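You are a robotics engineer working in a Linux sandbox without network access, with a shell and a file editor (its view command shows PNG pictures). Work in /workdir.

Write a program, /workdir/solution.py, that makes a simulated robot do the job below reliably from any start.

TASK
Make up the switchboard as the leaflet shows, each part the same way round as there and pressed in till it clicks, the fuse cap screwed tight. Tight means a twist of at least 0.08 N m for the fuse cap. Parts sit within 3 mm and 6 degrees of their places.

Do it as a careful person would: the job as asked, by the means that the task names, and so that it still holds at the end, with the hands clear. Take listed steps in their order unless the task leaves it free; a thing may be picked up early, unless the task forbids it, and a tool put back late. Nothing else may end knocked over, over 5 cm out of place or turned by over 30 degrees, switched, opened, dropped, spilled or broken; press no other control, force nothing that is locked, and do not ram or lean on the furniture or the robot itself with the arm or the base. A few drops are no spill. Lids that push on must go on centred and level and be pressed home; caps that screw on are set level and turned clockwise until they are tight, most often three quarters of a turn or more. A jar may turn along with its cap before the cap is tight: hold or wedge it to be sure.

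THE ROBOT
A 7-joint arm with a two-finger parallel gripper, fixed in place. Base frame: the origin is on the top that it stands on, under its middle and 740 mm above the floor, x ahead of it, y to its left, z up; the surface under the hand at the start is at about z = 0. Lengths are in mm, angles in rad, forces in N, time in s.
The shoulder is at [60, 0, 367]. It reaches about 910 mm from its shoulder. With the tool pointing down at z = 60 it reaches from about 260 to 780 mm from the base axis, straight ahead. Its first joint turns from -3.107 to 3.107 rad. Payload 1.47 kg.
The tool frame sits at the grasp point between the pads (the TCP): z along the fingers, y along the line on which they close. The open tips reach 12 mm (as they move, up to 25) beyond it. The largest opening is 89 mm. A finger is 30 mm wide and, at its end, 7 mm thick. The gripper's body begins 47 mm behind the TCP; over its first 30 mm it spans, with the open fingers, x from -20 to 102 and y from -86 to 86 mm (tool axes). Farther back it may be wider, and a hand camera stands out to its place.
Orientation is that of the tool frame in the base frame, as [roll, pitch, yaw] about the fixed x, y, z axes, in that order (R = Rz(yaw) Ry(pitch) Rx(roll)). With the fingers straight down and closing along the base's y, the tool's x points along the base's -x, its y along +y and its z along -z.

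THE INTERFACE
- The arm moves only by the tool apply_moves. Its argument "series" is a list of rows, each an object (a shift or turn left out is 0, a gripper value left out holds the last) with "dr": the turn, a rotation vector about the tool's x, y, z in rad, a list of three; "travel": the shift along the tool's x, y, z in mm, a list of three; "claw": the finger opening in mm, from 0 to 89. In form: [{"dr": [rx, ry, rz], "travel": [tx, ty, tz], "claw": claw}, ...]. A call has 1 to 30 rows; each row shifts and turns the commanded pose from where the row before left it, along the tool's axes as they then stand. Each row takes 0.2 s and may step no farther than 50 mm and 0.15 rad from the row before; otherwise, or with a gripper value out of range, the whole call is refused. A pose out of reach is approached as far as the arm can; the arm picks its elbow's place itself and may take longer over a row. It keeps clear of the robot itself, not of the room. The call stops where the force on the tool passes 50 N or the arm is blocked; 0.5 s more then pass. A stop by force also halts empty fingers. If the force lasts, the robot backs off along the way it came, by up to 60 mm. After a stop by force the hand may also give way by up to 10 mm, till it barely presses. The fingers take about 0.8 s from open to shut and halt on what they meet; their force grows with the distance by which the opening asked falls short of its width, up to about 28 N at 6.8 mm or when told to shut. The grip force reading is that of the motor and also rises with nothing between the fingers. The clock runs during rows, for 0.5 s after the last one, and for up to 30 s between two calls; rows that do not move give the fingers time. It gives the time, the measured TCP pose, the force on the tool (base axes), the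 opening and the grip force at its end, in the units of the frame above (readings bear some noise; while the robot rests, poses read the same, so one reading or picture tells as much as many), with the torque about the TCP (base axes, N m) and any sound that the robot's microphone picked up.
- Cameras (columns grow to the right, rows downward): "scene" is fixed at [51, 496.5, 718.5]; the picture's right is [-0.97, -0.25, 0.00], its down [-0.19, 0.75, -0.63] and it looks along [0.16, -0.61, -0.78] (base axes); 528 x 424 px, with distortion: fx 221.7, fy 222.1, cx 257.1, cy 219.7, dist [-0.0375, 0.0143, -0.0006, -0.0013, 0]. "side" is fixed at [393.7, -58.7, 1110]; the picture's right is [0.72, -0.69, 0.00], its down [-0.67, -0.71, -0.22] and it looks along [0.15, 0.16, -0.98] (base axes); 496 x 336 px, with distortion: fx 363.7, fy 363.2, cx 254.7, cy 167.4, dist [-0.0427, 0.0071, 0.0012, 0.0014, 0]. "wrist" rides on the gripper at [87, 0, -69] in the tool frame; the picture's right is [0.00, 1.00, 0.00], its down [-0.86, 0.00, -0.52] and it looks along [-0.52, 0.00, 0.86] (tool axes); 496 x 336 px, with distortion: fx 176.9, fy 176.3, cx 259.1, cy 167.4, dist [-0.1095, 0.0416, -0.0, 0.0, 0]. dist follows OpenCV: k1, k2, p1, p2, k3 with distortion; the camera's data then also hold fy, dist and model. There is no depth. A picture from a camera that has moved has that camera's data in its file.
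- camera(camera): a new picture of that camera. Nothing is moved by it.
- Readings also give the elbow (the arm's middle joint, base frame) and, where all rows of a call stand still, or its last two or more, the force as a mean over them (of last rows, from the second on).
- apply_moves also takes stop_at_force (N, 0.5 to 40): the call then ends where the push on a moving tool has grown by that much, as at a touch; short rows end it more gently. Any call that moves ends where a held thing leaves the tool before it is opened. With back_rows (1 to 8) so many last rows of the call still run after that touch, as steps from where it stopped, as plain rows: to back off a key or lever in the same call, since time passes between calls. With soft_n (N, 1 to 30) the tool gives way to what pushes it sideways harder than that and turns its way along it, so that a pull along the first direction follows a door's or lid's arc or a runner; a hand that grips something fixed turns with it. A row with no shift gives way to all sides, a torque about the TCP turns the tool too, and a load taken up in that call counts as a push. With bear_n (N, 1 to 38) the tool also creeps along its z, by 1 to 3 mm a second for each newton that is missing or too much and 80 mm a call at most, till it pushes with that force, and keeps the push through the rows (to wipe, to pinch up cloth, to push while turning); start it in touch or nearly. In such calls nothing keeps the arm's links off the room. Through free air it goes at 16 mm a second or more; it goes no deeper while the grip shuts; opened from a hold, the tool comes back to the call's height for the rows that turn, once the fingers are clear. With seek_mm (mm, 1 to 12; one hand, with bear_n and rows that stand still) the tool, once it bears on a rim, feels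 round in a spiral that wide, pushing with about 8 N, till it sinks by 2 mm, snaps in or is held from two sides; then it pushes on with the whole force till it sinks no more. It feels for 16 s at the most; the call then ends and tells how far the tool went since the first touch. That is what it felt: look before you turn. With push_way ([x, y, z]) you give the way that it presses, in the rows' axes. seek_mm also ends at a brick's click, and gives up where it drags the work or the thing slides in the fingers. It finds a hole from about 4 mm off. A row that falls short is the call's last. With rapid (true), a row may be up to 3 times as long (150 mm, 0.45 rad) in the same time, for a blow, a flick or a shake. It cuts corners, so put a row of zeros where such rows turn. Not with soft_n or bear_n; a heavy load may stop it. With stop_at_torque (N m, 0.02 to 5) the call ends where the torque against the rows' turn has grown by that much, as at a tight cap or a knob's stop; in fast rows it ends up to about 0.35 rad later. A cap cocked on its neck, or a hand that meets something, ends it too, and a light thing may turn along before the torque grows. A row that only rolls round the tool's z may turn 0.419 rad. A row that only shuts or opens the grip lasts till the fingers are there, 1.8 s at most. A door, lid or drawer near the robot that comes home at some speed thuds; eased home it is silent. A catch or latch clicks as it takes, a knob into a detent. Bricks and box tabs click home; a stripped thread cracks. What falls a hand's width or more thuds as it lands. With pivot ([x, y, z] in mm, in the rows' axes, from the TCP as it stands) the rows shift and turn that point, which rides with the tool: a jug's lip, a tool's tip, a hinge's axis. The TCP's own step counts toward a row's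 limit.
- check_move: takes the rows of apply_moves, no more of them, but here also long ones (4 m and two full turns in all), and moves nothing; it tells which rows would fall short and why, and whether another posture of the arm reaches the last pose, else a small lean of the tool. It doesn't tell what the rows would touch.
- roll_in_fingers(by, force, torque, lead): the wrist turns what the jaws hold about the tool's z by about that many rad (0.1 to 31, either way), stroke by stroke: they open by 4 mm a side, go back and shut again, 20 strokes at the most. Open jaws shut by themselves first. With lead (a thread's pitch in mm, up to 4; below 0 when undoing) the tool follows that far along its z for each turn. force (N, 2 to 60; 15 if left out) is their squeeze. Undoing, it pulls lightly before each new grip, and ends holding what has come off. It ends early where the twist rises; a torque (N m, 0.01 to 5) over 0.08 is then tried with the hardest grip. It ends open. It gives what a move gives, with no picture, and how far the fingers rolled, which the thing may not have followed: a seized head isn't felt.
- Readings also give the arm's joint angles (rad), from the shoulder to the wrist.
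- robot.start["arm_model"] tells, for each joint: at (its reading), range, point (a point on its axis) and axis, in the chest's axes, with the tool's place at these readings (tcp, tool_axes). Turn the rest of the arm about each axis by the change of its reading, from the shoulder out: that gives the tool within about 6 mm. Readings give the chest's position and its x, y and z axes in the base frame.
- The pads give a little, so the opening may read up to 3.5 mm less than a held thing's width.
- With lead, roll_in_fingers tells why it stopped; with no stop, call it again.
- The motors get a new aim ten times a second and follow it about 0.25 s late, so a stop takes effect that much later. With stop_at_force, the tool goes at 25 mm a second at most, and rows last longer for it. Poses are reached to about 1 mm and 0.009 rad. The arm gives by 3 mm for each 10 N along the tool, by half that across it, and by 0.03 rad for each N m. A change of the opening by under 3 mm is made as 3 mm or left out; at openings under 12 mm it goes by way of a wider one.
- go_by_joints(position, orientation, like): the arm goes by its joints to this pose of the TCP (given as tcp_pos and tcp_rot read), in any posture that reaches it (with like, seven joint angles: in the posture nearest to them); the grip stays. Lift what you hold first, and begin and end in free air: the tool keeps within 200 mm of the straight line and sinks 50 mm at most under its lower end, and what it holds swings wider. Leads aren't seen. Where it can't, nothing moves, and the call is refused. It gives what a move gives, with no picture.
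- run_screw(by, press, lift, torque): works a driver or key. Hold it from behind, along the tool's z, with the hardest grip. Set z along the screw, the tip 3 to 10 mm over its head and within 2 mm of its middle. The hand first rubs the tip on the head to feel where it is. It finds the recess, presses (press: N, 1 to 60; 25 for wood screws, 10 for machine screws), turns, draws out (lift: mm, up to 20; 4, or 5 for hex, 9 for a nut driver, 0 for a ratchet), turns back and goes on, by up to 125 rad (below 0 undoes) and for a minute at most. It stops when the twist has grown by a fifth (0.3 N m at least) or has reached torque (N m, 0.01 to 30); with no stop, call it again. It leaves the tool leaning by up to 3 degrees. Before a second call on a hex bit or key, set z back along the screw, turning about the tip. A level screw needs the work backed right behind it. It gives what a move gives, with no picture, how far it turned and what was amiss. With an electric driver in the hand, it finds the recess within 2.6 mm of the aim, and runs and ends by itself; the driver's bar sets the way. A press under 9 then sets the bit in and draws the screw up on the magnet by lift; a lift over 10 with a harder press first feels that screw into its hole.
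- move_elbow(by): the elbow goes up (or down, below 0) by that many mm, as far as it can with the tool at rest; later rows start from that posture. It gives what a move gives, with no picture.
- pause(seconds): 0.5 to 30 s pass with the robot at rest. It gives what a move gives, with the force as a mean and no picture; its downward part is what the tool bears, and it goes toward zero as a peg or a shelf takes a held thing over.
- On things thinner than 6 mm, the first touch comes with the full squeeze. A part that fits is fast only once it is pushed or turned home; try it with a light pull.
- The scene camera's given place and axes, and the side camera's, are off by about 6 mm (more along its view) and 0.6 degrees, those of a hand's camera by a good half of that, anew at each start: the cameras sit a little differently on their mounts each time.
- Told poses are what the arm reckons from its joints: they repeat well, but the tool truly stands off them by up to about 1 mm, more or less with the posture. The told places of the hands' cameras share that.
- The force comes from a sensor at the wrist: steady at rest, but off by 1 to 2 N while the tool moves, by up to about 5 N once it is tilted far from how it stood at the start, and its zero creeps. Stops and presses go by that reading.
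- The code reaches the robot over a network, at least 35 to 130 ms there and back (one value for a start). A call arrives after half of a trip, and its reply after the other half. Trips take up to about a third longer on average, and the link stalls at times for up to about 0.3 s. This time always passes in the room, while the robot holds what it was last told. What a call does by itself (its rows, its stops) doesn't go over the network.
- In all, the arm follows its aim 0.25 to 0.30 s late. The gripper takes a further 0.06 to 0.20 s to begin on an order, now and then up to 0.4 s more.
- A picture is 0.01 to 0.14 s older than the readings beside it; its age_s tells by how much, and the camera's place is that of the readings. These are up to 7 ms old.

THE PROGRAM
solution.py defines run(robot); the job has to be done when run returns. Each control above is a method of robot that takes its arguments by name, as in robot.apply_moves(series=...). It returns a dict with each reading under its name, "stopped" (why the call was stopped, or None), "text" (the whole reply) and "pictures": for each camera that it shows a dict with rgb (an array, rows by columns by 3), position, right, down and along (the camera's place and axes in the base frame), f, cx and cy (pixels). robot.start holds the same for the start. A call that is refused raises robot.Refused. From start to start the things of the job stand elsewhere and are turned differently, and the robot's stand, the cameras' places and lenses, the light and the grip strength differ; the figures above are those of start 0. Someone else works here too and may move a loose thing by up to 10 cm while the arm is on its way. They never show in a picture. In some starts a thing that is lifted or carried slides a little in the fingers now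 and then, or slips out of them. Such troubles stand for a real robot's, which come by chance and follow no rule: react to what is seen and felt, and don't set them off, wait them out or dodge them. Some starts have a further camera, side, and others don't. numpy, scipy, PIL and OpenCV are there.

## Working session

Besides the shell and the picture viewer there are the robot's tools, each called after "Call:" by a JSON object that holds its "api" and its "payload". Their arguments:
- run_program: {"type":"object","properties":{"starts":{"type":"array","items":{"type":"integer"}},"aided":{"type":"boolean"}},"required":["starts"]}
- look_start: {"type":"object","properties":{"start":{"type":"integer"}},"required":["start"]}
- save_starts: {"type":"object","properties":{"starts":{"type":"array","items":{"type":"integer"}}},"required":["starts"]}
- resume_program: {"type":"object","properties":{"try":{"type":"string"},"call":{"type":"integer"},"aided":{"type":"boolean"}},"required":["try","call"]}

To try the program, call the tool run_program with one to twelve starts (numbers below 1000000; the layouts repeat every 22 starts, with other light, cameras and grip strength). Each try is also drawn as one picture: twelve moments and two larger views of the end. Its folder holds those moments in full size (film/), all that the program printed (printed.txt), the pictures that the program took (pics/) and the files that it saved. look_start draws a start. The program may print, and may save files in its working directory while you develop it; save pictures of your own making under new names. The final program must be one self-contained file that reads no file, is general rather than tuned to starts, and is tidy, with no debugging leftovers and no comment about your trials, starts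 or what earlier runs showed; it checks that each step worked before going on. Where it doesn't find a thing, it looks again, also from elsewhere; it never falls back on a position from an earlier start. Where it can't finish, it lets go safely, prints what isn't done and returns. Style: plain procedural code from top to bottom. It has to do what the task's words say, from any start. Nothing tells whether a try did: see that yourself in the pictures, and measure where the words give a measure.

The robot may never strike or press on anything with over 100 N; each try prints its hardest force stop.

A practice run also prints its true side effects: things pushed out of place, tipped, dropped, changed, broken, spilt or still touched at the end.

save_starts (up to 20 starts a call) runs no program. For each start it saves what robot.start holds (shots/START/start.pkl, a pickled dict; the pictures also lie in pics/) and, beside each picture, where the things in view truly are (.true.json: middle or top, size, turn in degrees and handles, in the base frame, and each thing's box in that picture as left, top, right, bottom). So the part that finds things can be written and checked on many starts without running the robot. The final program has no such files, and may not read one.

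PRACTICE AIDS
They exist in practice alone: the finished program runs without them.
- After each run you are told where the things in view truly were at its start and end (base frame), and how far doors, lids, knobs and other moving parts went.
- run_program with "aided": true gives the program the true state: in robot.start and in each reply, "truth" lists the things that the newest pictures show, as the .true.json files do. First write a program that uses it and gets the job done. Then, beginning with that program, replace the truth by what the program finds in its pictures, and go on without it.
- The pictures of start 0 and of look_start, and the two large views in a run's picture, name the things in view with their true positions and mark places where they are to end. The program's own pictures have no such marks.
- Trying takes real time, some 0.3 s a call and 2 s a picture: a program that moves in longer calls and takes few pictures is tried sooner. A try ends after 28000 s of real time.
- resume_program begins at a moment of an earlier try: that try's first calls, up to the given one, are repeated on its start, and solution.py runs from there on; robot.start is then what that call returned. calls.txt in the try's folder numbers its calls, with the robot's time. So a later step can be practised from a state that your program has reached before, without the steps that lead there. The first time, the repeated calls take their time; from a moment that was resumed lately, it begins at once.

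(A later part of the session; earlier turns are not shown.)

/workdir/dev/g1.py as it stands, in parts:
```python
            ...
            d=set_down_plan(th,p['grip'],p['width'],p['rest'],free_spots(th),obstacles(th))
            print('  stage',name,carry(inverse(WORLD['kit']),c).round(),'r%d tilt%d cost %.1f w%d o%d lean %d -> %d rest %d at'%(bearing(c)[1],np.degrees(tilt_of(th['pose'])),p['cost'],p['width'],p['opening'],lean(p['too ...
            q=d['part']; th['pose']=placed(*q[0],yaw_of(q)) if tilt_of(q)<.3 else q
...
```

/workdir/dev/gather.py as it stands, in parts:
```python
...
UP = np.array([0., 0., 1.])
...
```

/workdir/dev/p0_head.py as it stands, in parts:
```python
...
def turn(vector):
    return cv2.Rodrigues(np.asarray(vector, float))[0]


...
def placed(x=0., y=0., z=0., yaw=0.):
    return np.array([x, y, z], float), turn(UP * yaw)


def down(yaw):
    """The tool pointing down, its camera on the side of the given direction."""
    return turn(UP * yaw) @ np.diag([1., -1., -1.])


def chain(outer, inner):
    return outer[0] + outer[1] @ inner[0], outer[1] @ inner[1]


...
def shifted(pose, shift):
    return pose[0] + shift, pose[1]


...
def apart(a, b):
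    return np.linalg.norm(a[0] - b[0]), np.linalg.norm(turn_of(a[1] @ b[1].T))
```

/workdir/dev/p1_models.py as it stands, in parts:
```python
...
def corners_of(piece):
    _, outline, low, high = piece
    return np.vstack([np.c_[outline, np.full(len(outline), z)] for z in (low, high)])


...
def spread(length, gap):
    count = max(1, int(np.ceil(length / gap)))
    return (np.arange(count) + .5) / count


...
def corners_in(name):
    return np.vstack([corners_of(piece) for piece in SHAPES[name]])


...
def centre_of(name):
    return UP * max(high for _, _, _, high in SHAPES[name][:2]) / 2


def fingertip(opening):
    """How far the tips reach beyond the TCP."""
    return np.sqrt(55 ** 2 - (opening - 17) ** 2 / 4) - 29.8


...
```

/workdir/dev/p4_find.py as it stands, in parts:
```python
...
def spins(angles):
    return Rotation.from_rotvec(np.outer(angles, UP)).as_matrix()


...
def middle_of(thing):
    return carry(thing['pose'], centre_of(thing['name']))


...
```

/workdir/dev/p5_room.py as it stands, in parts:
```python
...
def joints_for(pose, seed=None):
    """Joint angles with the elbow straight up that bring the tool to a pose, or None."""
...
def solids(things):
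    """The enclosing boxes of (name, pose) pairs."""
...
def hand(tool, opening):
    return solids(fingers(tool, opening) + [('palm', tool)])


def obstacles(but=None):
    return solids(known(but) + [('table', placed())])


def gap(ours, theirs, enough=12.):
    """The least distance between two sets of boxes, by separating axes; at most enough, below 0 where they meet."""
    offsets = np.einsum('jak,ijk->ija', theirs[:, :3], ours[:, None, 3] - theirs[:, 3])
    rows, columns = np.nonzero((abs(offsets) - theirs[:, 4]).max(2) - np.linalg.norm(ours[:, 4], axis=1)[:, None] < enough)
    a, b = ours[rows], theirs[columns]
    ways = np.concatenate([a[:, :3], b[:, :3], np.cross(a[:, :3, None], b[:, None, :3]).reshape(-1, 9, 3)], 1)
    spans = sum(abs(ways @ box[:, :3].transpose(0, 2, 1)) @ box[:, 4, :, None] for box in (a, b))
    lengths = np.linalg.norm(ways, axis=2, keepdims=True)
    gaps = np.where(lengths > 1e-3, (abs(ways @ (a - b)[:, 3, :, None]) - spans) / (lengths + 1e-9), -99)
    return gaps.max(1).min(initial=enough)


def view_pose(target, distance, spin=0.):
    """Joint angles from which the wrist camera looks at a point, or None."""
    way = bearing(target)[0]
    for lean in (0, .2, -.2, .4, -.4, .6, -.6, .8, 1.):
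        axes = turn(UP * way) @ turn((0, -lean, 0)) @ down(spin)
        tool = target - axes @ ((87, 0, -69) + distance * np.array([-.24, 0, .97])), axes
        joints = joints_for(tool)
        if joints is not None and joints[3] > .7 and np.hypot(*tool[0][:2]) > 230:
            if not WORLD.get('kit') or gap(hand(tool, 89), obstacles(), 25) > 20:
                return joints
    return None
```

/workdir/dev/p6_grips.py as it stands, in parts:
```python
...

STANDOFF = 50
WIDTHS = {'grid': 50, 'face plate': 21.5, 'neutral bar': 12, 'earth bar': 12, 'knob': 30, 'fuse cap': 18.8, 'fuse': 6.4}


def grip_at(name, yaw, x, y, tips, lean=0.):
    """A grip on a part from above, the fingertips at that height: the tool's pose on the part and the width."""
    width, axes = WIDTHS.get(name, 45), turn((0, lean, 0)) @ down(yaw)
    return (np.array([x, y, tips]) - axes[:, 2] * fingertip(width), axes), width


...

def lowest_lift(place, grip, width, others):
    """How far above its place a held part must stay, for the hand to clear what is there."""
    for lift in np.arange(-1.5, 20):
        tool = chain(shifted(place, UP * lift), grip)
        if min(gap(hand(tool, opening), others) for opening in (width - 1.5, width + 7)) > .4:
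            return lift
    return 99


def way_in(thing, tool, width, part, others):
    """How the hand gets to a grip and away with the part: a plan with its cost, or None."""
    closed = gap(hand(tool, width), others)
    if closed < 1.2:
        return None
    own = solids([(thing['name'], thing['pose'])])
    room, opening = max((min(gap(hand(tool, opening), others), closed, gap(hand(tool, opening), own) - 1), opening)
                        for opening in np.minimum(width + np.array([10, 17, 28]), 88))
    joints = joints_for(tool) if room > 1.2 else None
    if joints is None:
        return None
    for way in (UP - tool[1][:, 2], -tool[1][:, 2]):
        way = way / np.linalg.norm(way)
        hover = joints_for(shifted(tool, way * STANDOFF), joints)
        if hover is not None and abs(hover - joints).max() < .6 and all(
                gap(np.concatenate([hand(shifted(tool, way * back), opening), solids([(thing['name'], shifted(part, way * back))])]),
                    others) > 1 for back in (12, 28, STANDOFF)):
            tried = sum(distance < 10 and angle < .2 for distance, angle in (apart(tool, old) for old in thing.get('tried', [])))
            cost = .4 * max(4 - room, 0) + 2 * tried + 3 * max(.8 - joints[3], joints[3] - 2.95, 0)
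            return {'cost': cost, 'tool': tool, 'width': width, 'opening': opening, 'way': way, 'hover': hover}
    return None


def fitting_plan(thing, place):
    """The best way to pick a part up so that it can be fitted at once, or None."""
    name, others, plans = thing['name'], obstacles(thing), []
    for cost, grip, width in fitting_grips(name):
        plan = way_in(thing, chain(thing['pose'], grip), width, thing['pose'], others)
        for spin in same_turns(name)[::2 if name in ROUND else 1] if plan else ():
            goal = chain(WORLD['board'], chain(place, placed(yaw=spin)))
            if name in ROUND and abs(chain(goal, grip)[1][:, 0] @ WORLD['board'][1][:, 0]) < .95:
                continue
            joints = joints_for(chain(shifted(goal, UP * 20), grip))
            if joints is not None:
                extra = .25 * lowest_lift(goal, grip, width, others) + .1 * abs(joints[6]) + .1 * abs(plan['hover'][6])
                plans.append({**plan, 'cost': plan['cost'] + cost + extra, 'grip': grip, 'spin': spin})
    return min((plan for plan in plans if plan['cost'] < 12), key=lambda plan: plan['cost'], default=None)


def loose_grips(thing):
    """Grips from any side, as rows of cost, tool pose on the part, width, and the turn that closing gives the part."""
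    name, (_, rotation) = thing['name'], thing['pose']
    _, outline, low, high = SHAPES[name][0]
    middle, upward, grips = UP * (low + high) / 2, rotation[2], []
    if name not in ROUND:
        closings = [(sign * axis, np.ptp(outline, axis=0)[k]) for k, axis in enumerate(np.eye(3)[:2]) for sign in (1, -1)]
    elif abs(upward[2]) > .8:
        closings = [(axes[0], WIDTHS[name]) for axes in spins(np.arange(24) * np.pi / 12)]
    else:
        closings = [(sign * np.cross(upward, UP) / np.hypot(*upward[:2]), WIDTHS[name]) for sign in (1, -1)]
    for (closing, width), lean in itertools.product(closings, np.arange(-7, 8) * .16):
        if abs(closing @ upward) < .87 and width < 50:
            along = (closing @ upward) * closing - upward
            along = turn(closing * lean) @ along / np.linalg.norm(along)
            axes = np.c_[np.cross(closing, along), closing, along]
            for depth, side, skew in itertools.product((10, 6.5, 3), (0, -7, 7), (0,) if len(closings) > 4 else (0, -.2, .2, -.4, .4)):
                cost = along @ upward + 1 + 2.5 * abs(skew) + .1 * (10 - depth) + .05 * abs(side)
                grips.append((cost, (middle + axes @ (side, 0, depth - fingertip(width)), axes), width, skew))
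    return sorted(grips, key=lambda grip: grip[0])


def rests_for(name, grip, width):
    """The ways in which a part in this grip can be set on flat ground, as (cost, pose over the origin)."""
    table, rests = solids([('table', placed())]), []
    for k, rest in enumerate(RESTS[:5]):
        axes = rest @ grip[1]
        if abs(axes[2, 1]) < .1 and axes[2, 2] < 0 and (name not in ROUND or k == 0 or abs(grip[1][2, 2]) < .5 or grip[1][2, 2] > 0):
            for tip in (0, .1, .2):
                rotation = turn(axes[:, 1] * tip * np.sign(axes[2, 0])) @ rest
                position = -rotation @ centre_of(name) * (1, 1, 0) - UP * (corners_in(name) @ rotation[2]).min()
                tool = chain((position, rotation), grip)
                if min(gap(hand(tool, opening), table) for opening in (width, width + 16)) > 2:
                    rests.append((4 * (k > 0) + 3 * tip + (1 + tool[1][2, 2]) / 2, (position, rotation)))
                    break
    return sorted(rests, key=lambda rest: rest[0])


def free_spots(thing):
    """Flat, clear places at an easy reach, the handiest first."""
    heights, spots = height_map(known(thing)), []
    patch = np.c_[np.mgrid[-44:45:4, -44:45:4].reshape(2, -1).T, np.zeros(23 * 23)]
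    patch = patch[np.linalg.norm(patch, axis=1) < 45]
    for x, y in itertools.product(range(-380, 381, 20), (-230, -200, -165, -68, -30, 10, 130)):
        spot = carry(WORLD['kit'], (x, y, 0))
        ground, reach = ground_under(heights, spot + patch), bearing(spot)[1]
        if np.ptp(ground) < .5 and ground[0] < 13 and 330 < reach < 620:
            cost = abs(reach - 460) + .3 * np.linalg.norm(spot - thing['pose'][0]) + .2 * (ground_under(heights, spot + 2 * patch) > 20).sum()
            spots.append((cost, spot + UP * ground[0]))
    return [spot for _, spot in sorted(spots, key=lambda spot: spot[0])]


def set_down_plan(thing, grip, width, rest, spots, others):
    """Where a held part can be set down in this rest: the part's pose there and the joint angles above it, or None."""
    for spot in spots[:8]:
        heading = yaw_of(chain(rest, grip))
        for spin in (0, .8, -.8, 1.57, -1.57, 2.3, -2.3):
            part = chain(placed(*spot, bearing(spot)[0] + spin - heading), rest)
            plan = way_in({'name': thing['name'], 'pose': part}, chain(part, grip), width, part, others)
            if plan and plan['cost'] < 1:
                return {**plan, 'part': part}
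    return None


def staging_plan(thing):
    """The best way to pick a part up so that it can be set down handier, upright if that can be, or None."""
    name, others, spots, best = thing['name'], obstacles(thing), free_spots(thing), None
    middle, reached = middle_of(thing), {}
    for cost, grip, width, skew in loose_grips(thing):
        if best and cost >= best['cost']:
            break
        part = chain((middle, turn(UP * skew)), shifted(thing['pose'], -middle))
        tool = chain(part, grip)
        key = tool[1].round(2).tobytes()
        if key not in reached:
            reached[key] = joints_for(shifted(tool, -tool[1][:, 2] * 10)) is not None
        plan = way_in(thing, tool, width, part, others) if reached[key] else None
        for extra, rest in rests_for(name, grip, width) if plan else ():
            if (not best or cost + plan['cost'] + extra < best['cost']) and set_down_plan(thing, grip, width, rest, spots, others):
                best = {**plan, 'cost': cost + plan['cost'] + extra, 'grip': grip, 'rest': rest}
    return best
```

```bash
cd /workdir; python3 - <<'E'
import re
s=open('dev/p6_grips.py').read()
s=s.replace("WIDTHS = {'grid': 50, 'face plate': 21.5, 'neutral bar': 12, 'earth bar': 12, 'knob': 30, 'fuse cap': 18.8, 'fuse': 6.4}\n","")
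a=s.index("def grip_at"); b=s.index("def lowest_lift")
s=s[:a]+'''def size_of(name):
    """The size of the piece by which a part is gripped."""
    return np.ptp(corners_of(SHAPES[name][0]), axis=0)


def grip_at(width, yaw, x, y, tips, lean=0.):
    """A grip from above, the fingertips at that height: the tool's pose on the part, and the width."""
    axes = turn((0, lean, 0)) @ down(yaw)
    return (np.array([x, y, tips]) - axes[:, 2] * fingertip(width), axes), width


def fitting_grips(name):
    """The grips in which a part can be fitted, each after its cost."""
    width, ends = size_of(name)[1], (0, np.pi)
    if name == 'grid':
        return [(0, *grip_at(50, yaw + np.pi / 2, 0, -34, 3)) for yaw in ends] + [(3, *grip_at(width, yaw, 70, 0, 3)) for yaw in ends]
    if name == 'face plate':
        return [(abs(x) / 60 + 5 * abs(lean), *grip_at(width, yaw, x, 0, 2 + 15 * abs(lean), lean))
                for yaw in ends for x in (-72, -60, 0, 60, 72) for lean in (0, -.12, .12, -.24, .24)]
    if name.endswith('bar'):
        return [(abs(x) / 10, *grip_at(width, yaw, x, 0, 5)) for yaw in ends for x in (0, -8, 8)]
    if name in ROUND:
        return [(0, *grip_at(width, yaw, 0, 0, 25 if name == 'fuse' else 4)) for yaw in np.arange(12) * np.pi / 6]
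    return [(abs(x) / 20, *grip_at(width, yaw, x, 0, 24.5)) for yaw in ends for x in (0, 5, -5)]


'''+s[b:]
s=s.replace("(12, 28, STANDOFF)","(15, 30, STANDOFF)")
a=s.index("def loose_grips"); b=s.index("def free_spots")
s=s[:a]+'''def loose_grips(thing):
    """Grips from any side, as rows of cost, tool pose on the part, width, and the turn that closing gives the part."""
    name, upward, grips = thing['name'], thing['pose'][1][2], []
    size, (_, _, low, high) = size_of(name), SHAPES[name][0]
    closings, skews = [(axis, width) for axis, width in zip(np.eye(3)[:2], size)], (0, -.2, .2, -.4, .4)
    if name in ROUND and abs(upward[2]) > .8:
        closings, skews = [(axes[0], size[0]) for axes in spins(np.arange(8) * np.pi / 8)], (0,)
    elif name in ROUND:
        closings = [(np.cross(upward, UP) / np.hypot(*upward[:2]), size[0]), (UP, size[2])]
    for (closing, width), sign, lean in itertools.product(closings, (1, -1), np.arange(-7, 8) * .16):
        if abs(closing @ upward) < .87 and width < 65:
            along = (closing @ upward) * closing - upward
            along = turn(closing * lean) @ along / np.linalg.norm(along)
            axes = np.c_[np.cross(sign * closing, along), sign * closing, along]
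            middle = UP * (low + (high - low) * (.7 if name in ROUND and not closing[2] else .5))
            for depth, side, skew in itertools.product((10, 6.5, 3.5), (0, -6, 6, -10, 10), skews):
                cost = along @ upward + 1 + 2.5 * abs(skew) + .1 * (10 - depth) + (side / 10) ** 2
                grips.append((cost, (middle + axes @ (side, 0, depth - fingertip(width)), axes), width, skew))
    return sorted(grips, key=lambda grip: grip[0])


def rests_for(name, grip, width):
    """The ways in which a part in this grip can be set on flat ground, as (cost, pose over the origin)."""
    table, rests, closing = solids([('table', placed())]), [], grip[1][:, 1]
    lies = RESTS[:5] if name not in ROUND or closing[2] else [RESTS[0], turn(closing * np.pi / 2), turn(-closing * np.pi / 2)]
    for k, rest in enumerate(lies):
        axes = rest @ grip[1]
        if abs(axes[2, 1]) < .1:
            for tip in (0, .1, .2, .35, .5) if name in ROUND and k == 0 else (0, .1, .2):
                rotation = turn(axes[:, 1] * tip * np.sign(axes[2, 0])) @ rest
                position = -rotation @ centre_of(name) * (1, 1, 0) - UP * (corners_in(name) @ rotation[2]).min()
                tool = chain((position, rotation), grip)
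                if min(gap(hand(tool, opening), table) for opening in (width, width + 16)) > 2:
                    rests.append((4 * (k > 0) + 2 * tip + (1 + tool[1][2, 2]) / 2, (position, rotation)))
                    break
    return sorted(rests, key=lambda rest: rest[0])


'''+s[b:]
open('dev/p6_grips.py','w').write(s)
E
cat > /tmp/r.sh <<'E'
export OMP_NUM_THREADS=1 OPENBLAS_NUM_THREADS=1; (python3 $1 0 1 3 5 6 8 9 > /tmp/a.txt 2>&1 &  python3 $1 10 11 12 13 18 20 21 > /tmp/b.txt 2>&1; wait); cat /tmp/a.txt /tmp/b.txt
E
bash /tmp/r.sh dev/g1.py | grep -E "==|NO|knob \[|cap \[|bar \[|fuse \[|rror|tilt[1-9]|line"
```

```text
== 0
  stage knob [-320.  -73.   19.] r178 tilt0 cost 1.2 w29 o57 lean 18 -> 18 rest 0 at [-120.  130.   12.] [ 0.7 -0.1  0.   3.   0.5  0.5  0.3] 0.0 1.3s
  NO PLAN fuse cap [ 377. -132.    9.] r810 tilt0 1.3s
== 1
  stage knob [-320.  -73.   19.] r167 tilt0 cost 1.4 w29 o57 lean 18 -> 18 rest 0 at [-100.  130.   12.] [ 0.1 -0.2  0.   3.1  0.4  0.5  0.3] 0.1 2.6s
== 3
  stage knob [-320.  -73.   19.] r132 tilt0 cost 1.8 w29 o57 lean 27 -> 27 rest 0 at [ 120. -165.    0.] [-0.1 -0.   0.   3.  -0.1  0.7 -0. ] 0.0 1.7s
  stage fuse cap [ 350. -127.    9.] r693 tilt0 cost 1.3 w18 o28 lean 0 -> 0 rest 0 at [ 120. -165.    0.] [-1.5  1.1  0.   1.   0.   1.  -1.4] 0.0 1.6s
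== 5
  stage knob [-320.  -73.   19.] r167 tilt0 cost 1.4 w29 o57 lean 18 -> 18 rest 0 at [-100.  130.   12.] [ 0.5 -0.1  0.   3.  -0.3  0.5 -0.3] 0.1 2.0s
  stage fuse cap [ 409. -125.    9.] r811 tilt85 cost 6.4 w18 o46 lean 45 -> 50 rest 89 at [  69. -164.    9.] [-0.6  1.2  0.   1.  -1.2  0.5  1.7] 0.0 1.9s
  stage fuse cap [  60. -165.    9.] r460 tilt89 cost 4.7 w18 o46 lean 0 -> 0 rest 90 at [  69. -164.    9.] [-0.7  0.4  0.   2.3  0.   0.4 -0. ] 0.0 7.6s
  stage fuse cap [  60. -165.    9.] r460 tilt90 cost 4.7 w18 o46 lean 0 -> 0 rest 90 at [  69. -164.    9.] [-0.7  0.4  0.   2.3  0.   0.4 -0. ] 0.0 7.3s
== 6
  stage knob [-320.  -73.   19.] r168 tilt0 cost 1.4 w29 o57 lean 18 -> 18 rest 0 at [-100.  130.   12.] [ 0.1 -0.1  0.   3.   0.4  0.5  0.3] 0.1 2.1s
  stage fuse cap [ 343. -136.    9.] r745 tilt0 cost 1.3 w18 o46 lean 36 -> 36 rest 0 at [  60. -165.   -0.] [-0.8  1.2  0.   1.   0.8  0.9  1.4] 0.0 1.5s
== 8
  stage neutral bar [-53. 174.  21.] r540 tilt0 cost 2.1 w12 o40 lean 0 -> 5 rest 5 at [-81. 129.  15.] [0.8 0.6 0.  1.9 0.  0.6 0.1] 0.0 1.9s
  stage knob [-320.  -72.   19.] r179 tilt0 cost 1.2 w29 o57 lean 18 -> 18 rest 0 at [-140.  130.   12.] [ 0.8 -0.1  0.   3.   0.3  0.5  0.2] 0.0 1.3s
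  stage fuse cap [ 221. -133.    9.] r656 tilt0 cost 0.7 w18 o46 lean 0 -> 0 rest 0 at [  40. -200.    0.] [ 0.1  1.   0.   1.3  0.   0.9 -1.5] 0.0 1.1s
== 9
  stage power switch [407.   0.  20.] r738 tilt23 cost 0.2 w23 o51 lean 23 -> 36 rest 0 at [ 160. -165.    0.] [-0.6  1.1  0.   1.1  0.5  0.8 -0.6] 0.0 0.2s
  stage knob [-320.  -73.   19.] r149 tilt0 cost 1.8 w29 o39 lean 27 -> 27 rest 0 at [ 160. -165.    0.] [0.6 0.  0.  2.9 0.4 0.7 0.2] 0.0 1.5s
== 10
  stage socket [406. -85.  25.] r715 tilt18 cost 0.1 w45 o73 lean 20 -> 33 rest 0 at [ 160. -165.   -0.] [-0.5  1.1  0.   1.  -0.4  1.   1.1] 0.0 0.2s
  stage knob [-320.  -73.   19.] r149 tilt0 cost 1.7 w29 o46 lean 27 -> 27 rest 0 at [ 160. -165.   -0.] [ 0.5 -0.   0.   3.   0.5  0.7  0.2] 0.0 1.5s
== 11
  stage lamp [433. -44.  11.] r788 tilt79 cost 6.7 w45 o73 lean 45 -> 34 rest 90 at [ 105. -229.   11.] [-1.2  1.3  0.   1.  -1.1  0.7  1.8] 0.0 1.0s
  stage lamp [ 120. -230.   11.] r459 tilt90 cost 1.4 w45 o73 lean 27 -> 62 rest 0 at [ 120. -230.    0.] [-1.6  0.8  0.   1.6 -0.   1.2  0. ] 0.0 1.7s
  stage knob [-321.  -73.   19.] r131 tilt0 cost 1.7 w29 o57 lean 27 -> 27 rest 0 at [ 120. -165.    0.] [-0.1 -0.   0.   2.9 -0.   0.7 -0. ] 0.0 1.8s
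  stage fuse cap [ 315. -127.   10.] r659 tilt89 cost 5.8 w18 o28 lean 0 -> 0 rest 90 at [ 129. -164.    9.] [-1.5  1.   0.   1.3 -0.   0.9  1.7] 0.0 2.1s
  stage fuse cap [ 120. -165.    9.] r460 tilt90 cost 4.6 w18 o46 lean 0 -> 0 rest 90 at [ 129. -164.    9.] [-1.5  0.4  0.   2.3 -0.   0.4  0. ] 0.0 7.6s
  stage fuse cap [ 120. -165.    9.] r460 tilt90 cost 4.6 w18 o46 lean 0 -> 0 rest 90 at [ 129. -164.    9.] [-1.5  0.4  0.   2.3 -0.   0.4  0. ] 0.0 7.2s
== 12
  NO PLAN fuse cap [ 229. -128.    9.] r152 tilt0 1.4s
== 13
  stage light switch [-438.   30.    9.] r256 tilt82 cost 4.7 w45 o73 lean 2 -> 7 rest 90 at [-110.  118.   24.] [ 1.   0.   0.   3.  -0.   0.2 -1.7] 0.0 2.1s
  stage light switch [-100.  130.   23.] r460 tilt90 cost 2.4 w45 o73 lean 27 -> 62 rest 0 at [-160.  130.   12.] [-0.   0.7  0.   1.7  0.2  1.2  0.2] 0.0 3.4s
  stage knob [-229.  -72.   19.] r224 tilt0 cost 0.7 w29 o57 lean 9 -> 9 rest 0 at [-100.  130.   12.] [-0.  -0.1  0.   3.  -0.4  0.4 -0.5] 0.1 1.4s
  stage fuse cap [ 332. -104.   21.] r737 tilt0 cost 0.5 w18 o46 lean 9 -> 9 rest 0 at [  60. -165.    0.] [-0.7  1.2  0.   0.9  0.1  0.9 -0.8] 0.1 1.0s
== 18
  stage neutral bar [31. 99. 21.] r496 tilt0 cost 2.6 w60 o88 lean 0 -> 5 rest 5 at [  99. -165.    1.] [-0.1  0.5  0.   2.1 -0.   0.5  2.4] 0.0 1.8s
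  stage knob [-320.  -72.   19.] r151 tilt0 cost 1.5 w29 o57 lean 18 -> 18 rest 0 at [-60. 130.  12.] [ 0.4 -0.1  0.   3.1  0.3  0.5  0.2] 0.0 1.9s
== 20
  stage earth bar [-48. 174.  21.] r466 tilt0 cost 2.0 w12 o40 lean 0 -> 5 rest 5 at [-60. 131.  15.] [ 0.2  0.4  0.   2.3  0.   0.5 -2.9] 0.0 1.7s
  stage knob [-320.  -72.   19.] r149 tilt0 cost 1.8 w29 o57 lean 27 -> 27 rest 0 at [ 160. -165.    0.] [ 0.6 -0.   0.   2.9  0.4  0.7  0.2] 0.0 1.4s
== 21
  stage knob [-320.  -73.   19.] r220 tilt0 cost 1.0 w29 o57 lean 9 -> 9 rest 0 at [-200.  130.   12.] [ 1.  -0.1  0.   3.   0.2  0.4  0.3] 0.0 1.1s
  stage fuse cap [ 304. -169.    9.] r740 tilt0 cost 0.5 w18 o46 lean 9 -> 9 rest 0 at [  20. -165.    0.] [ 0.1  1.2  0.   1.  -0.   0.8 -2.9] 0.2 1.2s
```

```bash
cd /workdir; python3 - <<'E'
s=open('dev/p5_room.py').read()
a=s.index("def gap("); b=s.index("def view_pose")
s=s[:a]+'''def gaps(ours, theirs, shifts, enough=12.):
    """The least distance between two sets of boxes for each shift of the first: at most enough, below 0 where they meet."""
    offsets = np.einsum('jak,ijk->ija', theirs[:, :3], ours[:, None, 3] - theirs[:, 3])
    distances = (abs(offsets) - theirs[:, 4]).max(2) - np.linalg.norm(ours[:, 4], axis=1)[:, None]
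    rows, columns = np.nonzero(distances < enough + np.linalg.norm(shifts, axis=1).max())
    a, b = ours[rows], theirs[columns]
    ways = np.concatenate([a[:, :3], b[:, :3], np.cross(a[:, :3, None], b[:, None, :3]).reshape(-1, 9, 3)], 1)
    lengths = np.linalg.norm(ways, axis=2, keepdims=True)
    ways = np.where(lengths > 1e-3, ways / (lengths + 1e-9), a[:, :1])
    spans = sum(abs(ways @ box[:, :3].transpose(0, 2, 1)) @ box[:, 4, :, None] for box in (a, b))
    return (abs(ways @ (a - b)[:, 3, :, None] + ways @ shifts.T) - spans).max(1).min(0, initial=enough)


def gap(ours, theirs, enough=12.):
    return gaps(ours, theirs, np.zeros((1, 3)), enough)[0]


'''+s[b:]
open('dev/p5_room.py','w').write(s)
s=open('dev/p6_grips.py').read()
a=s.index("def lowest_lift"); b=s.index("def fitting_plan")
s=s[:a]+'''def lowest_lift(place, grip, width, others):
    """How far above its place a held part must stay, for the hand to clear what is there."""
    lifts = np.arange(-1.5, 20, .5)
    room = np.minimum(*[gaps(hand(chain(place, grip), opening), others, np.outer(lifts, UP)) for opening in (width - 1.5, width + 7)])
    return lifts[room > .4].min(initial=99)


def room_for(thing, tool, width, others, shifts):
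    """For each shift of a grip: how much room the fingers have at their best opening, and that opening."""
    own, openings = solids([(thing['name'], thing['pose'])]), np.minimum(width + np.array([28, 17, 10, 6]), 88)
    rooms = np.array([np.minimum(gaps(hand(tool, opening), others, shifts), gaps(hand(tool, opening), own, shifts) - 1)
                      for opening in openings]).round(1)
    return np.minimum(rooms.max(0), gaps(hand(tool, width), others, shifts) + .5), openings[rooms.clip(None, 6).argmax(0)]


def way_in(thing, tool, width, part, others):
    """How the hand gets to a grip and away with the part: a plan with its cost, or None."""
    (room,), (opening,) = room_for(thing, tool, width, others, np.zeros((1, 3)))
    joints = joints_for(tool) if room > 1.3 else None
    for way in (UP - tool[1][:, 2], -tool[1][:, 2]) if joints is not None else ():
        way = way / np.linalg.norm(way)
        hover = joints_for(shifted(tool, way * STANDOFF), joints)
        path = np.outer((15, 30, STANDOFF), way)
        if hover is not None and abs(hover - joints).max() < .6 and min(
                gaps(ours, others, path).min() for ours in (hand(tool, opening), solids([(thing['name'], part)]))) > 1:
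            tried = sum(distance < 10 and angle < .2 for distance, angle in (apart(tool, old) for old in thing.get('tried', [])))
            cost = .4 * max(4 - room, 0) + 2 * tried + 3 * max(.8 - joints[3], joints[3] - 2.95, 0)
            return {'cost': cost, 'tool': tool, 'width': width, 'opening': opening, 'way': way, 'hover': hover}
    return None


'''+s[b:]
a=s.index("def loose_grips"); b=s.index("def free_spots")
s=s[:a]+'''def approaches(thing):
    """The ways to come at a part: cost, the tool's axes on the part, width, and the turn that closing gives the part."""
    name, upward, ways = thing['name'], thing['pose'][1][2], []
    size = size_of(name)
    closings, skews = list(zip(np.eye(3)[:2], size)), (0, -.2, .2, -.4, .4)
    if name in ROUND and abs(upward[2]) > .8:
        closings, skews = [(axes[0], size[0]) for axes in spins(np.arange(12) * np.pi / 12)], (0,)
    elif name in ROUND:
        closings = [(np.cross(upward, UP) / np.hypot(*upward[:2]), size[0]), (UP, size[2])]
    for (closing, width), sign, lean, skew in itertools.product(closings, (1, -1), np.arange(-7, 8) * .16, skews):
        if abs(closing @ upward) < .87 and width < 65:
            along = (closing @ upward) * closing - upward
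            along = turn(closing * lean) @ along / np.linalg.norm(along)
            ways.append((along @ upward + 1 + 2.5 * abs(skew), np.c_[np.cross(sign * closing, along), sign * closing, along], width, skew))
    return sorted(ways, key=lambda way: way[0])


def hold_costs(name, axes):
    """For each slide of the fingertips from the middle of a part: a cost that grows as the pads cover less of it."""
    size = size_of(name) * np.where(abs(axes[:, 1]) > .9, 0, 1)
    if name in ROUND and not axes[2, 1]:
        size = size * UP
    patch = (np.array(list(itertools.product(*[spread(length, 1) for length in size]))) - .5) * size @ axes
    inside = np.minimum(15 - abs(patch[:, 0] - SLIDES[:, :1]), SLIDES[:, 2:] - patch[:, 2])
    covered = ((inside + .5) / 4.5).clip(0, 1).sum(1)
    return 4 / np.sqrt(covered + 1e-3) + .01 * np.hypot(SLIDES[:, 0], SLIDES[:, 2] - 9)


def rests_for(name, axes):
    """The ways in which a part may be let go over flat ground, as (cost, pose over the origin)."""
    rests, closing = [], axes[:, 1]
    lies = RESTS[:5] if name not in ROUND or closing[2] else [RESTS[0], turn(closing * np.pi / 2), turn(-closing * np.pi / 2)]
    for k, lie in enumerate(lies):
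        tool = lie @ axes
        for tip in (0, .1, .2, .35, .5)[:1 if k else 5 if name in ROUND else 3] if abs(tool[2, 1]) < .1 and tool[2, 2] < .2 else ():
            rotation = turn(-tool[:, 1] * tip * np.sign(tool[2, 0])) @ lie
            position = -rotation @ centre_of(name) * (1, 1, 0) - UP * (corners_in(name) @ rotation[2]).min()
            rests.append((4 * (k > 0) + 2 * tip + (1 + rotation[2] @ axes[:, 2]) / 2, (position, rotation)))
    return rests


'''+s[b:]
a=s.index("def staging_plan")
s=s[:a]+'''def staging_plan(thing):
    """The best way to pick a part up so that it can be set down handier, upright if that can be, or None."""
    name, others, spots, best = thing['name'], obstacles(thing), free_spots(thing), {'cost': 14}
    middle, table = middle_of(thing), solids([('table', placed())])
    for cost, axes, width, skew in approaches(thing):
        costs = cost + hold_costs(name, axes)
        grip = corners_of(SHAPES[name][0]).mean(0) - axes[:, 2] * fingertip(width), axes
        part = chain((middle, turn(UP * skew)), shifted(thing['pose'], -middle))
        tool, rests = chain(part, grip), rests_for(name, axes)
        if not rests or costs.min() + min(extra for extra, _ in rests) > best['cost'] - .1 or joints_for(tool) is None:
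            continue
        room, _ = room_for(thing, tool, width, others, SLIDES @ tool[1].T)
        for extra, rest in rests if room.max() > 1.3 else ():
            low = chain(rest, grip)
            clear = gaps(hand(low, width), table, SLIDES @ low[1].T) > 2.5
            totals = np.where(clear & (room > 1.3), costs + extra + .4 * (4 - room).clip(0), 99)
            k = totals.argmin()
            slid = shifted(grip, axes @ SLIDES[k])
            plan = way_in(thing, chain(part, slid), width, part, others) if totals[k] < best['cost'] else None
            if plan and plan['cost'] + costs[k] + extra < best['cost'] and set_down_plan(thing, slid, width, rest, spots, others):
                best = {**plan, 'cost': plan['cost'] + costs[k] + extra, 'grip': slid, 'rest': rest}
    return best if 'rest' in best else None
'''
s=s.replace("STANDOFF = 50\n","STANDOFF = 50\nSLIDES = np.array([(side, 0, depth) for side in range(-14, 15, 2) for depth in np.arange(-7, 13, 1.25)])\n")
s=s.replace("if plan and plan['cost'] < 1:","if plan and plan['cost'] < 1.2:")
open('dev/p6_grips.py','w').write(s)
s=open('dev/g1.py').read()
s=s.replace("p['hover'].round(1),","'sl',(p['grip'][1].T@(p['grip'][0]-corners_of(SHAPES[name][0]).mean(0))+UP*fingertip(p['width']))[::2].round(1),")
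open('dev/g1.py','w').write(s)
E
bash /tmp/r.sh dev/g1.py | grep -E "==|NO|knob \[|cap \[|bar \[|fuse \[|rror|tilt[1-9]|line|power.* r8"
```

```text
== 0
  stage power switch [366.   9.  28.] r826 tilt0 cost 1.0 w23 o40 lean 55 -> 54 rest 0 at [  40. -165.   -0.] sl [0.  9.2] 0.0 0.8s
  stage knob [-320.  -73.   19.] r178 tilt0 cost 1.7 w29 o57 lean 18 -> 18 rest 0 at [-120.  130.   12.] sl [-12.   3.] 0.0 2.1s
  stage fuse cap [ 377. -132.    9.] r810 tilt0 cost 4.5 w18 o28 lean 36 -> 36 rest 0 at [  40. -200.   -0.] sl [-0.  -4.5] 0.0 2.2s
== 1
  stage knob [-320.  -73.   19.] r167 tilt0 cost 1.8 w29 o57 lean 27 -> 27 rest 0 at [-100.  130.   12.] sl [-12.    1.8] 0.1 3.7s
== 3
  stage knob [-320.  -73.   19.] r132 tilt0 cost 1.9 w29 o57 lean 27 -> 27 rest 0 at [ 120. -165.    0.] sl [-12.    1.8] 0.0 3.6s
  stage fuse cap [ 350. -127.    9.] r693 tilt0 cost 1.2 w18 o35 lean 0 -> 0 rest 0 at [ 120. -165.    0.] sl [-8.   5.5] 0.0 0.9s
== 5
  stage power switch [370.  14.  27.] r802 tilt0 cost 0.6 w23 o40 lean 36 -> 36 rest 0 at [  60. -165.   -0.] sl [-0.   9.2] 0.0 0.5s
  stage knob [-320.  -73.   19.] r167 tilt0 cost 1.8 w29 o57 lean 27 -> 27 rest 0 at [-100.  130.   12.] sl [-12.    1.8] 0.1 3.5s
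  stage fuse cap [ 409. -125.    9.] r811 tilt85 cost 2.6 w18 o46 lean 55 -> 18 rest 11 at [  62. -165.    2.] sl [8.  0.5] 0.0 0.8s
== 6
  stage knob [-320.  -73.   19.] r168 tilt0 cost 1.8 w29 o57 lean 18 -> 18 rest 0 at [-100.  130.   12.] sl [-10.    1.8] 0.1 3.4s
  stage fuse cap [ 343. -136.    9.] r745 tilt0 cost 1.8 w18 o46 lean 36 -> 36 rest 0 at [  60. -165.   -0.] sl [-10.    1.8] 0.0 2.9s
== 8
  stage neutral bar [-53. 174.  21.] r540 tilt0 cost 0.5 w12 o40 lean 9 -> 9 rest 0 at [-80. 130.  12.] sl [ 2.  -0.7] 0.1 0.9s
  stage power switch [372.  26.  28.] r837 tilt0 cost 1.4 w23 o40 lean 45 -> 45 rest 0 at [  20. -165.    0.] sl [-14.   11.8] 0.0 1.2s
  stage knob [-320.  -72.   19.] r179 tilt0 cost 1.7 w29 o57 lean 18 -> 18 rest 0 at [-140.  130.   12.] sl [-10.    1.8] 0.0 1.9s
  stage fuse cap [ 221. -133.    9.] r656 tilt0 cost 1.2 w18 o46 lean 0 -> 0 rest 0 at [  40. -200.    0.] sl [-4.   5.5] 0.0 1.1s
== 9
  stage power switch [407.   0.  20.] r738 tilt23 cost 0.4 w23 o51 lean 23 -> 36 rest 0 at [ 160. -165.    0.] sl [0.  9.3] 0.0 0.4s
  stage knob [-320.  -73.   19.] r149 tilt0 cost 1.9 w29 o57 lean 36 -> 36 rest 0 at [ 160. -165.    0.] sl [-12.    1.7] 0.0 2.3s
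== 10
  stage socket [406. -85.  25.] r715 tilt18 cost 0.4 w45 o73 lean 20 -> 33 rest 0 at [ 160. -165.   -0.] sl [0.  9.2] 0.0 0.4s
  stage knob [-320.  -73.   19.] r149 tilt0 cost 1.9 w29 o57 lean 36 -> 36 rest 0 at [ 160. -165.   -0.] sl [-12.    1.7] 0.0 2.3s
== 11
  stage lamp [433. -44.  11.] r788 tilt79 cost 6.1 w45 o73 lean 45 -> 34 rest 90 at [ 105. -229.   11.] sl [8.  5.5] 0.0 0.9s
  stage lamp [ 120. -230.   11.] r459 tilt90 cost 0.8 w45 o73 lean 27 -> 62 rest 0 at [ 120. -230.    0.] sl [-6.   4.2] 0.0 0.3s
  stage knob [-321.  -73.   19.] r131 tilt0 cost 1.9 w29 o57 lean 27 -> 27 rest 0 at [ 120. -165.    0.] sl [-12.    1.8] 0.0 3.6s
  stage fuse cap [ 315. -127.   10.] r659 tilt89 cost 4.9 w18 o46 lean 0 -> 36 rest 90 at [ 121. -174.    9.] sl [ 0.  -5.8] 0.1 1.0s
  stage fuse cap [ 120. -165.    9.] r460 tilt90 cost 2.4 w18 o46 lean 0 -> 61 rest 28 at [ 120. -169.    5.] sl [8.  5.5] 0.0 1.3s
  stage fuse cap [ 120. -165.   12.] r460 tilt28 cost 1.3 w18 o46 lean 9 -> 19 rest 0 at [ 120. -165.    0.] sl [-8.   4.3] 0.0 1.5s
== 12
  stage fuse cap [ 229. -128.    9.] r152 tilt0 cost 2.6 w18 o35 lean 27 -> 27 rest 0 at [ 80. 130.  12.] sl [-10.    1.8] 0.0 2.8s
== 13
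  stage light switch [-438.   30.    9.] r256 tilt82 cost 1.1 w45 o73 lean 2 -> 70 rest 11 at [-183.  132.   14.] sl [2.  5.5] 0.0 0.6s
  stage knob [-229.  -72.   19.] r224 tilt0 cost 1.6 w29 o57 lean 9 -> 9 rest 0 at [-100.  130.   12.] sl [-10.   3.] 0.1 3.1s
  stage fuse cap [ 332. -104.   21.] r737 tilt0 cost 1.3 w18 o46 lean 9 -> 9 rest 0 at [  60. -165.    0.] sl [8.  4.2] 0.1 1.4s
== 18
  stage neutral bar [31. 99. 21.] r496 tilt0 cost 0.7 w60 o88 lean 0 -> 0 rest 0 at [ 100. -165.   -0.] sl [-10.    1.8] 0.0 0.8s
  stage knob [-320.  -72.   19.] r151 tilt0 cost 1.8 w29 o46 lean 27 -> 27 rest 0 at [-60. 130.  12.] sl [-12.    1.8] 0.0 3.1s
== 20
  stage earth bar [-48. 174.  21.] r466 tilt0 cost 0.5 w12 o40 lean 9 -> 9 rest 0 at [-60. 130.  12.] sl [4.  0.5] 0.0 0.6s
  stage knob [-320.  -72.   19.] r149 tilt0 cost 1.9 w29 o57 lean 27 -> 27 rest 0 at [ 160. -165.    0.] sl [-10.    1.8] 0.0 2.4s
== 21
  stage power switch [324.   6.  28.] r800 tilt0 cost 0.5 w45 o62 lean 27 -> 27 rest 0 at [  20. -165.    0.] sl [-0.   9.2] 0.0 0.5s
  stage knob [-320.  -73.   19.] r220 tilt0 cost 1.7 w29 o57 lean 9 -> 9 rest 0 at [-200.  130.   12.] sl [-2.   1.7] 0.0 2.3s
  stage fuse cap [ 304. -169.    9.] r740 tilt0 cost 1.4 w18 o46 lean 18 -> 18 rest 0 at [  20. -165.    0.] sl [-12.    4.2] 0.1 1.6s
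```

```bash
cd /workdir; grep -l sharpen_kit dev/*.py; cat $(grep -l sharpen_kit dev/[st]*.py); grep -h -i -B1 -A3 "twist\|rolled" runs/01[0-3]_start14/printed.txt | cut -c1-400 | tail -20; grep -h "roll_in" -B6 -A6 runs/01[0-3]_start14/solution.py | tail -30; grep -ih "heard" runs/0*/printed.txt | sed 's/.*heard/heard/' | sort | uniq -c
```

```text
dev/p4_find.py
chest axes: [[1.0, 0.0, 0.0], [0.0, 1.0, 0.0], [0.0, 0.0, 1.0]]
fingers rolled: 11.24
strokes: 8
stopped: the twist at the wrist rose to the torque asked for
open [-57.9  33.9 109.3] F [-0.4 -1.1 -0.3] o 28.8 
   truth neutral bar [-97.8 122.1  21. ] 170.0 0 [12.0, 30.0]
   truth earth bar [ 44.3 114.3  21. ] 0.0 0 [12.0, 30.0]
    g=pick(robot,-319.7,-72.6,16,0,28,42); shot(robot)
    enter(robot,70.5,34,g[2]-12+83,kd(0),'own'); shot(robot); push(robot,g[2]-12+73,22)
    up(robot,38,H=150); shot(robot); tr('knob')
    g=pick(robot,309,-139.2,7,0,19,34); mv(robot,kp(309,-139,150),kd(0)); mv(robot,kp(-58,34,150),kd(0)); shot(robot)
    mv(robot,kp(-58.75,34,g[2]+92),kd(0),n=2); act(robot,[{'travel':[0,0,1]}]*20,stop_at_force=3); say('cap touch %.1f'%g[2]); shot(robot)
    press(robot,4); shot(robot)
    S['r']=robot.roll_in_fingers(by=12,force=20,torque=0.12,lead=1.0); print(S['r']['text']); shot(robot)
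    up(robot,30,H=160); shot(robot); tr('')
      9 heard: snap
      4 heard: snap']
```

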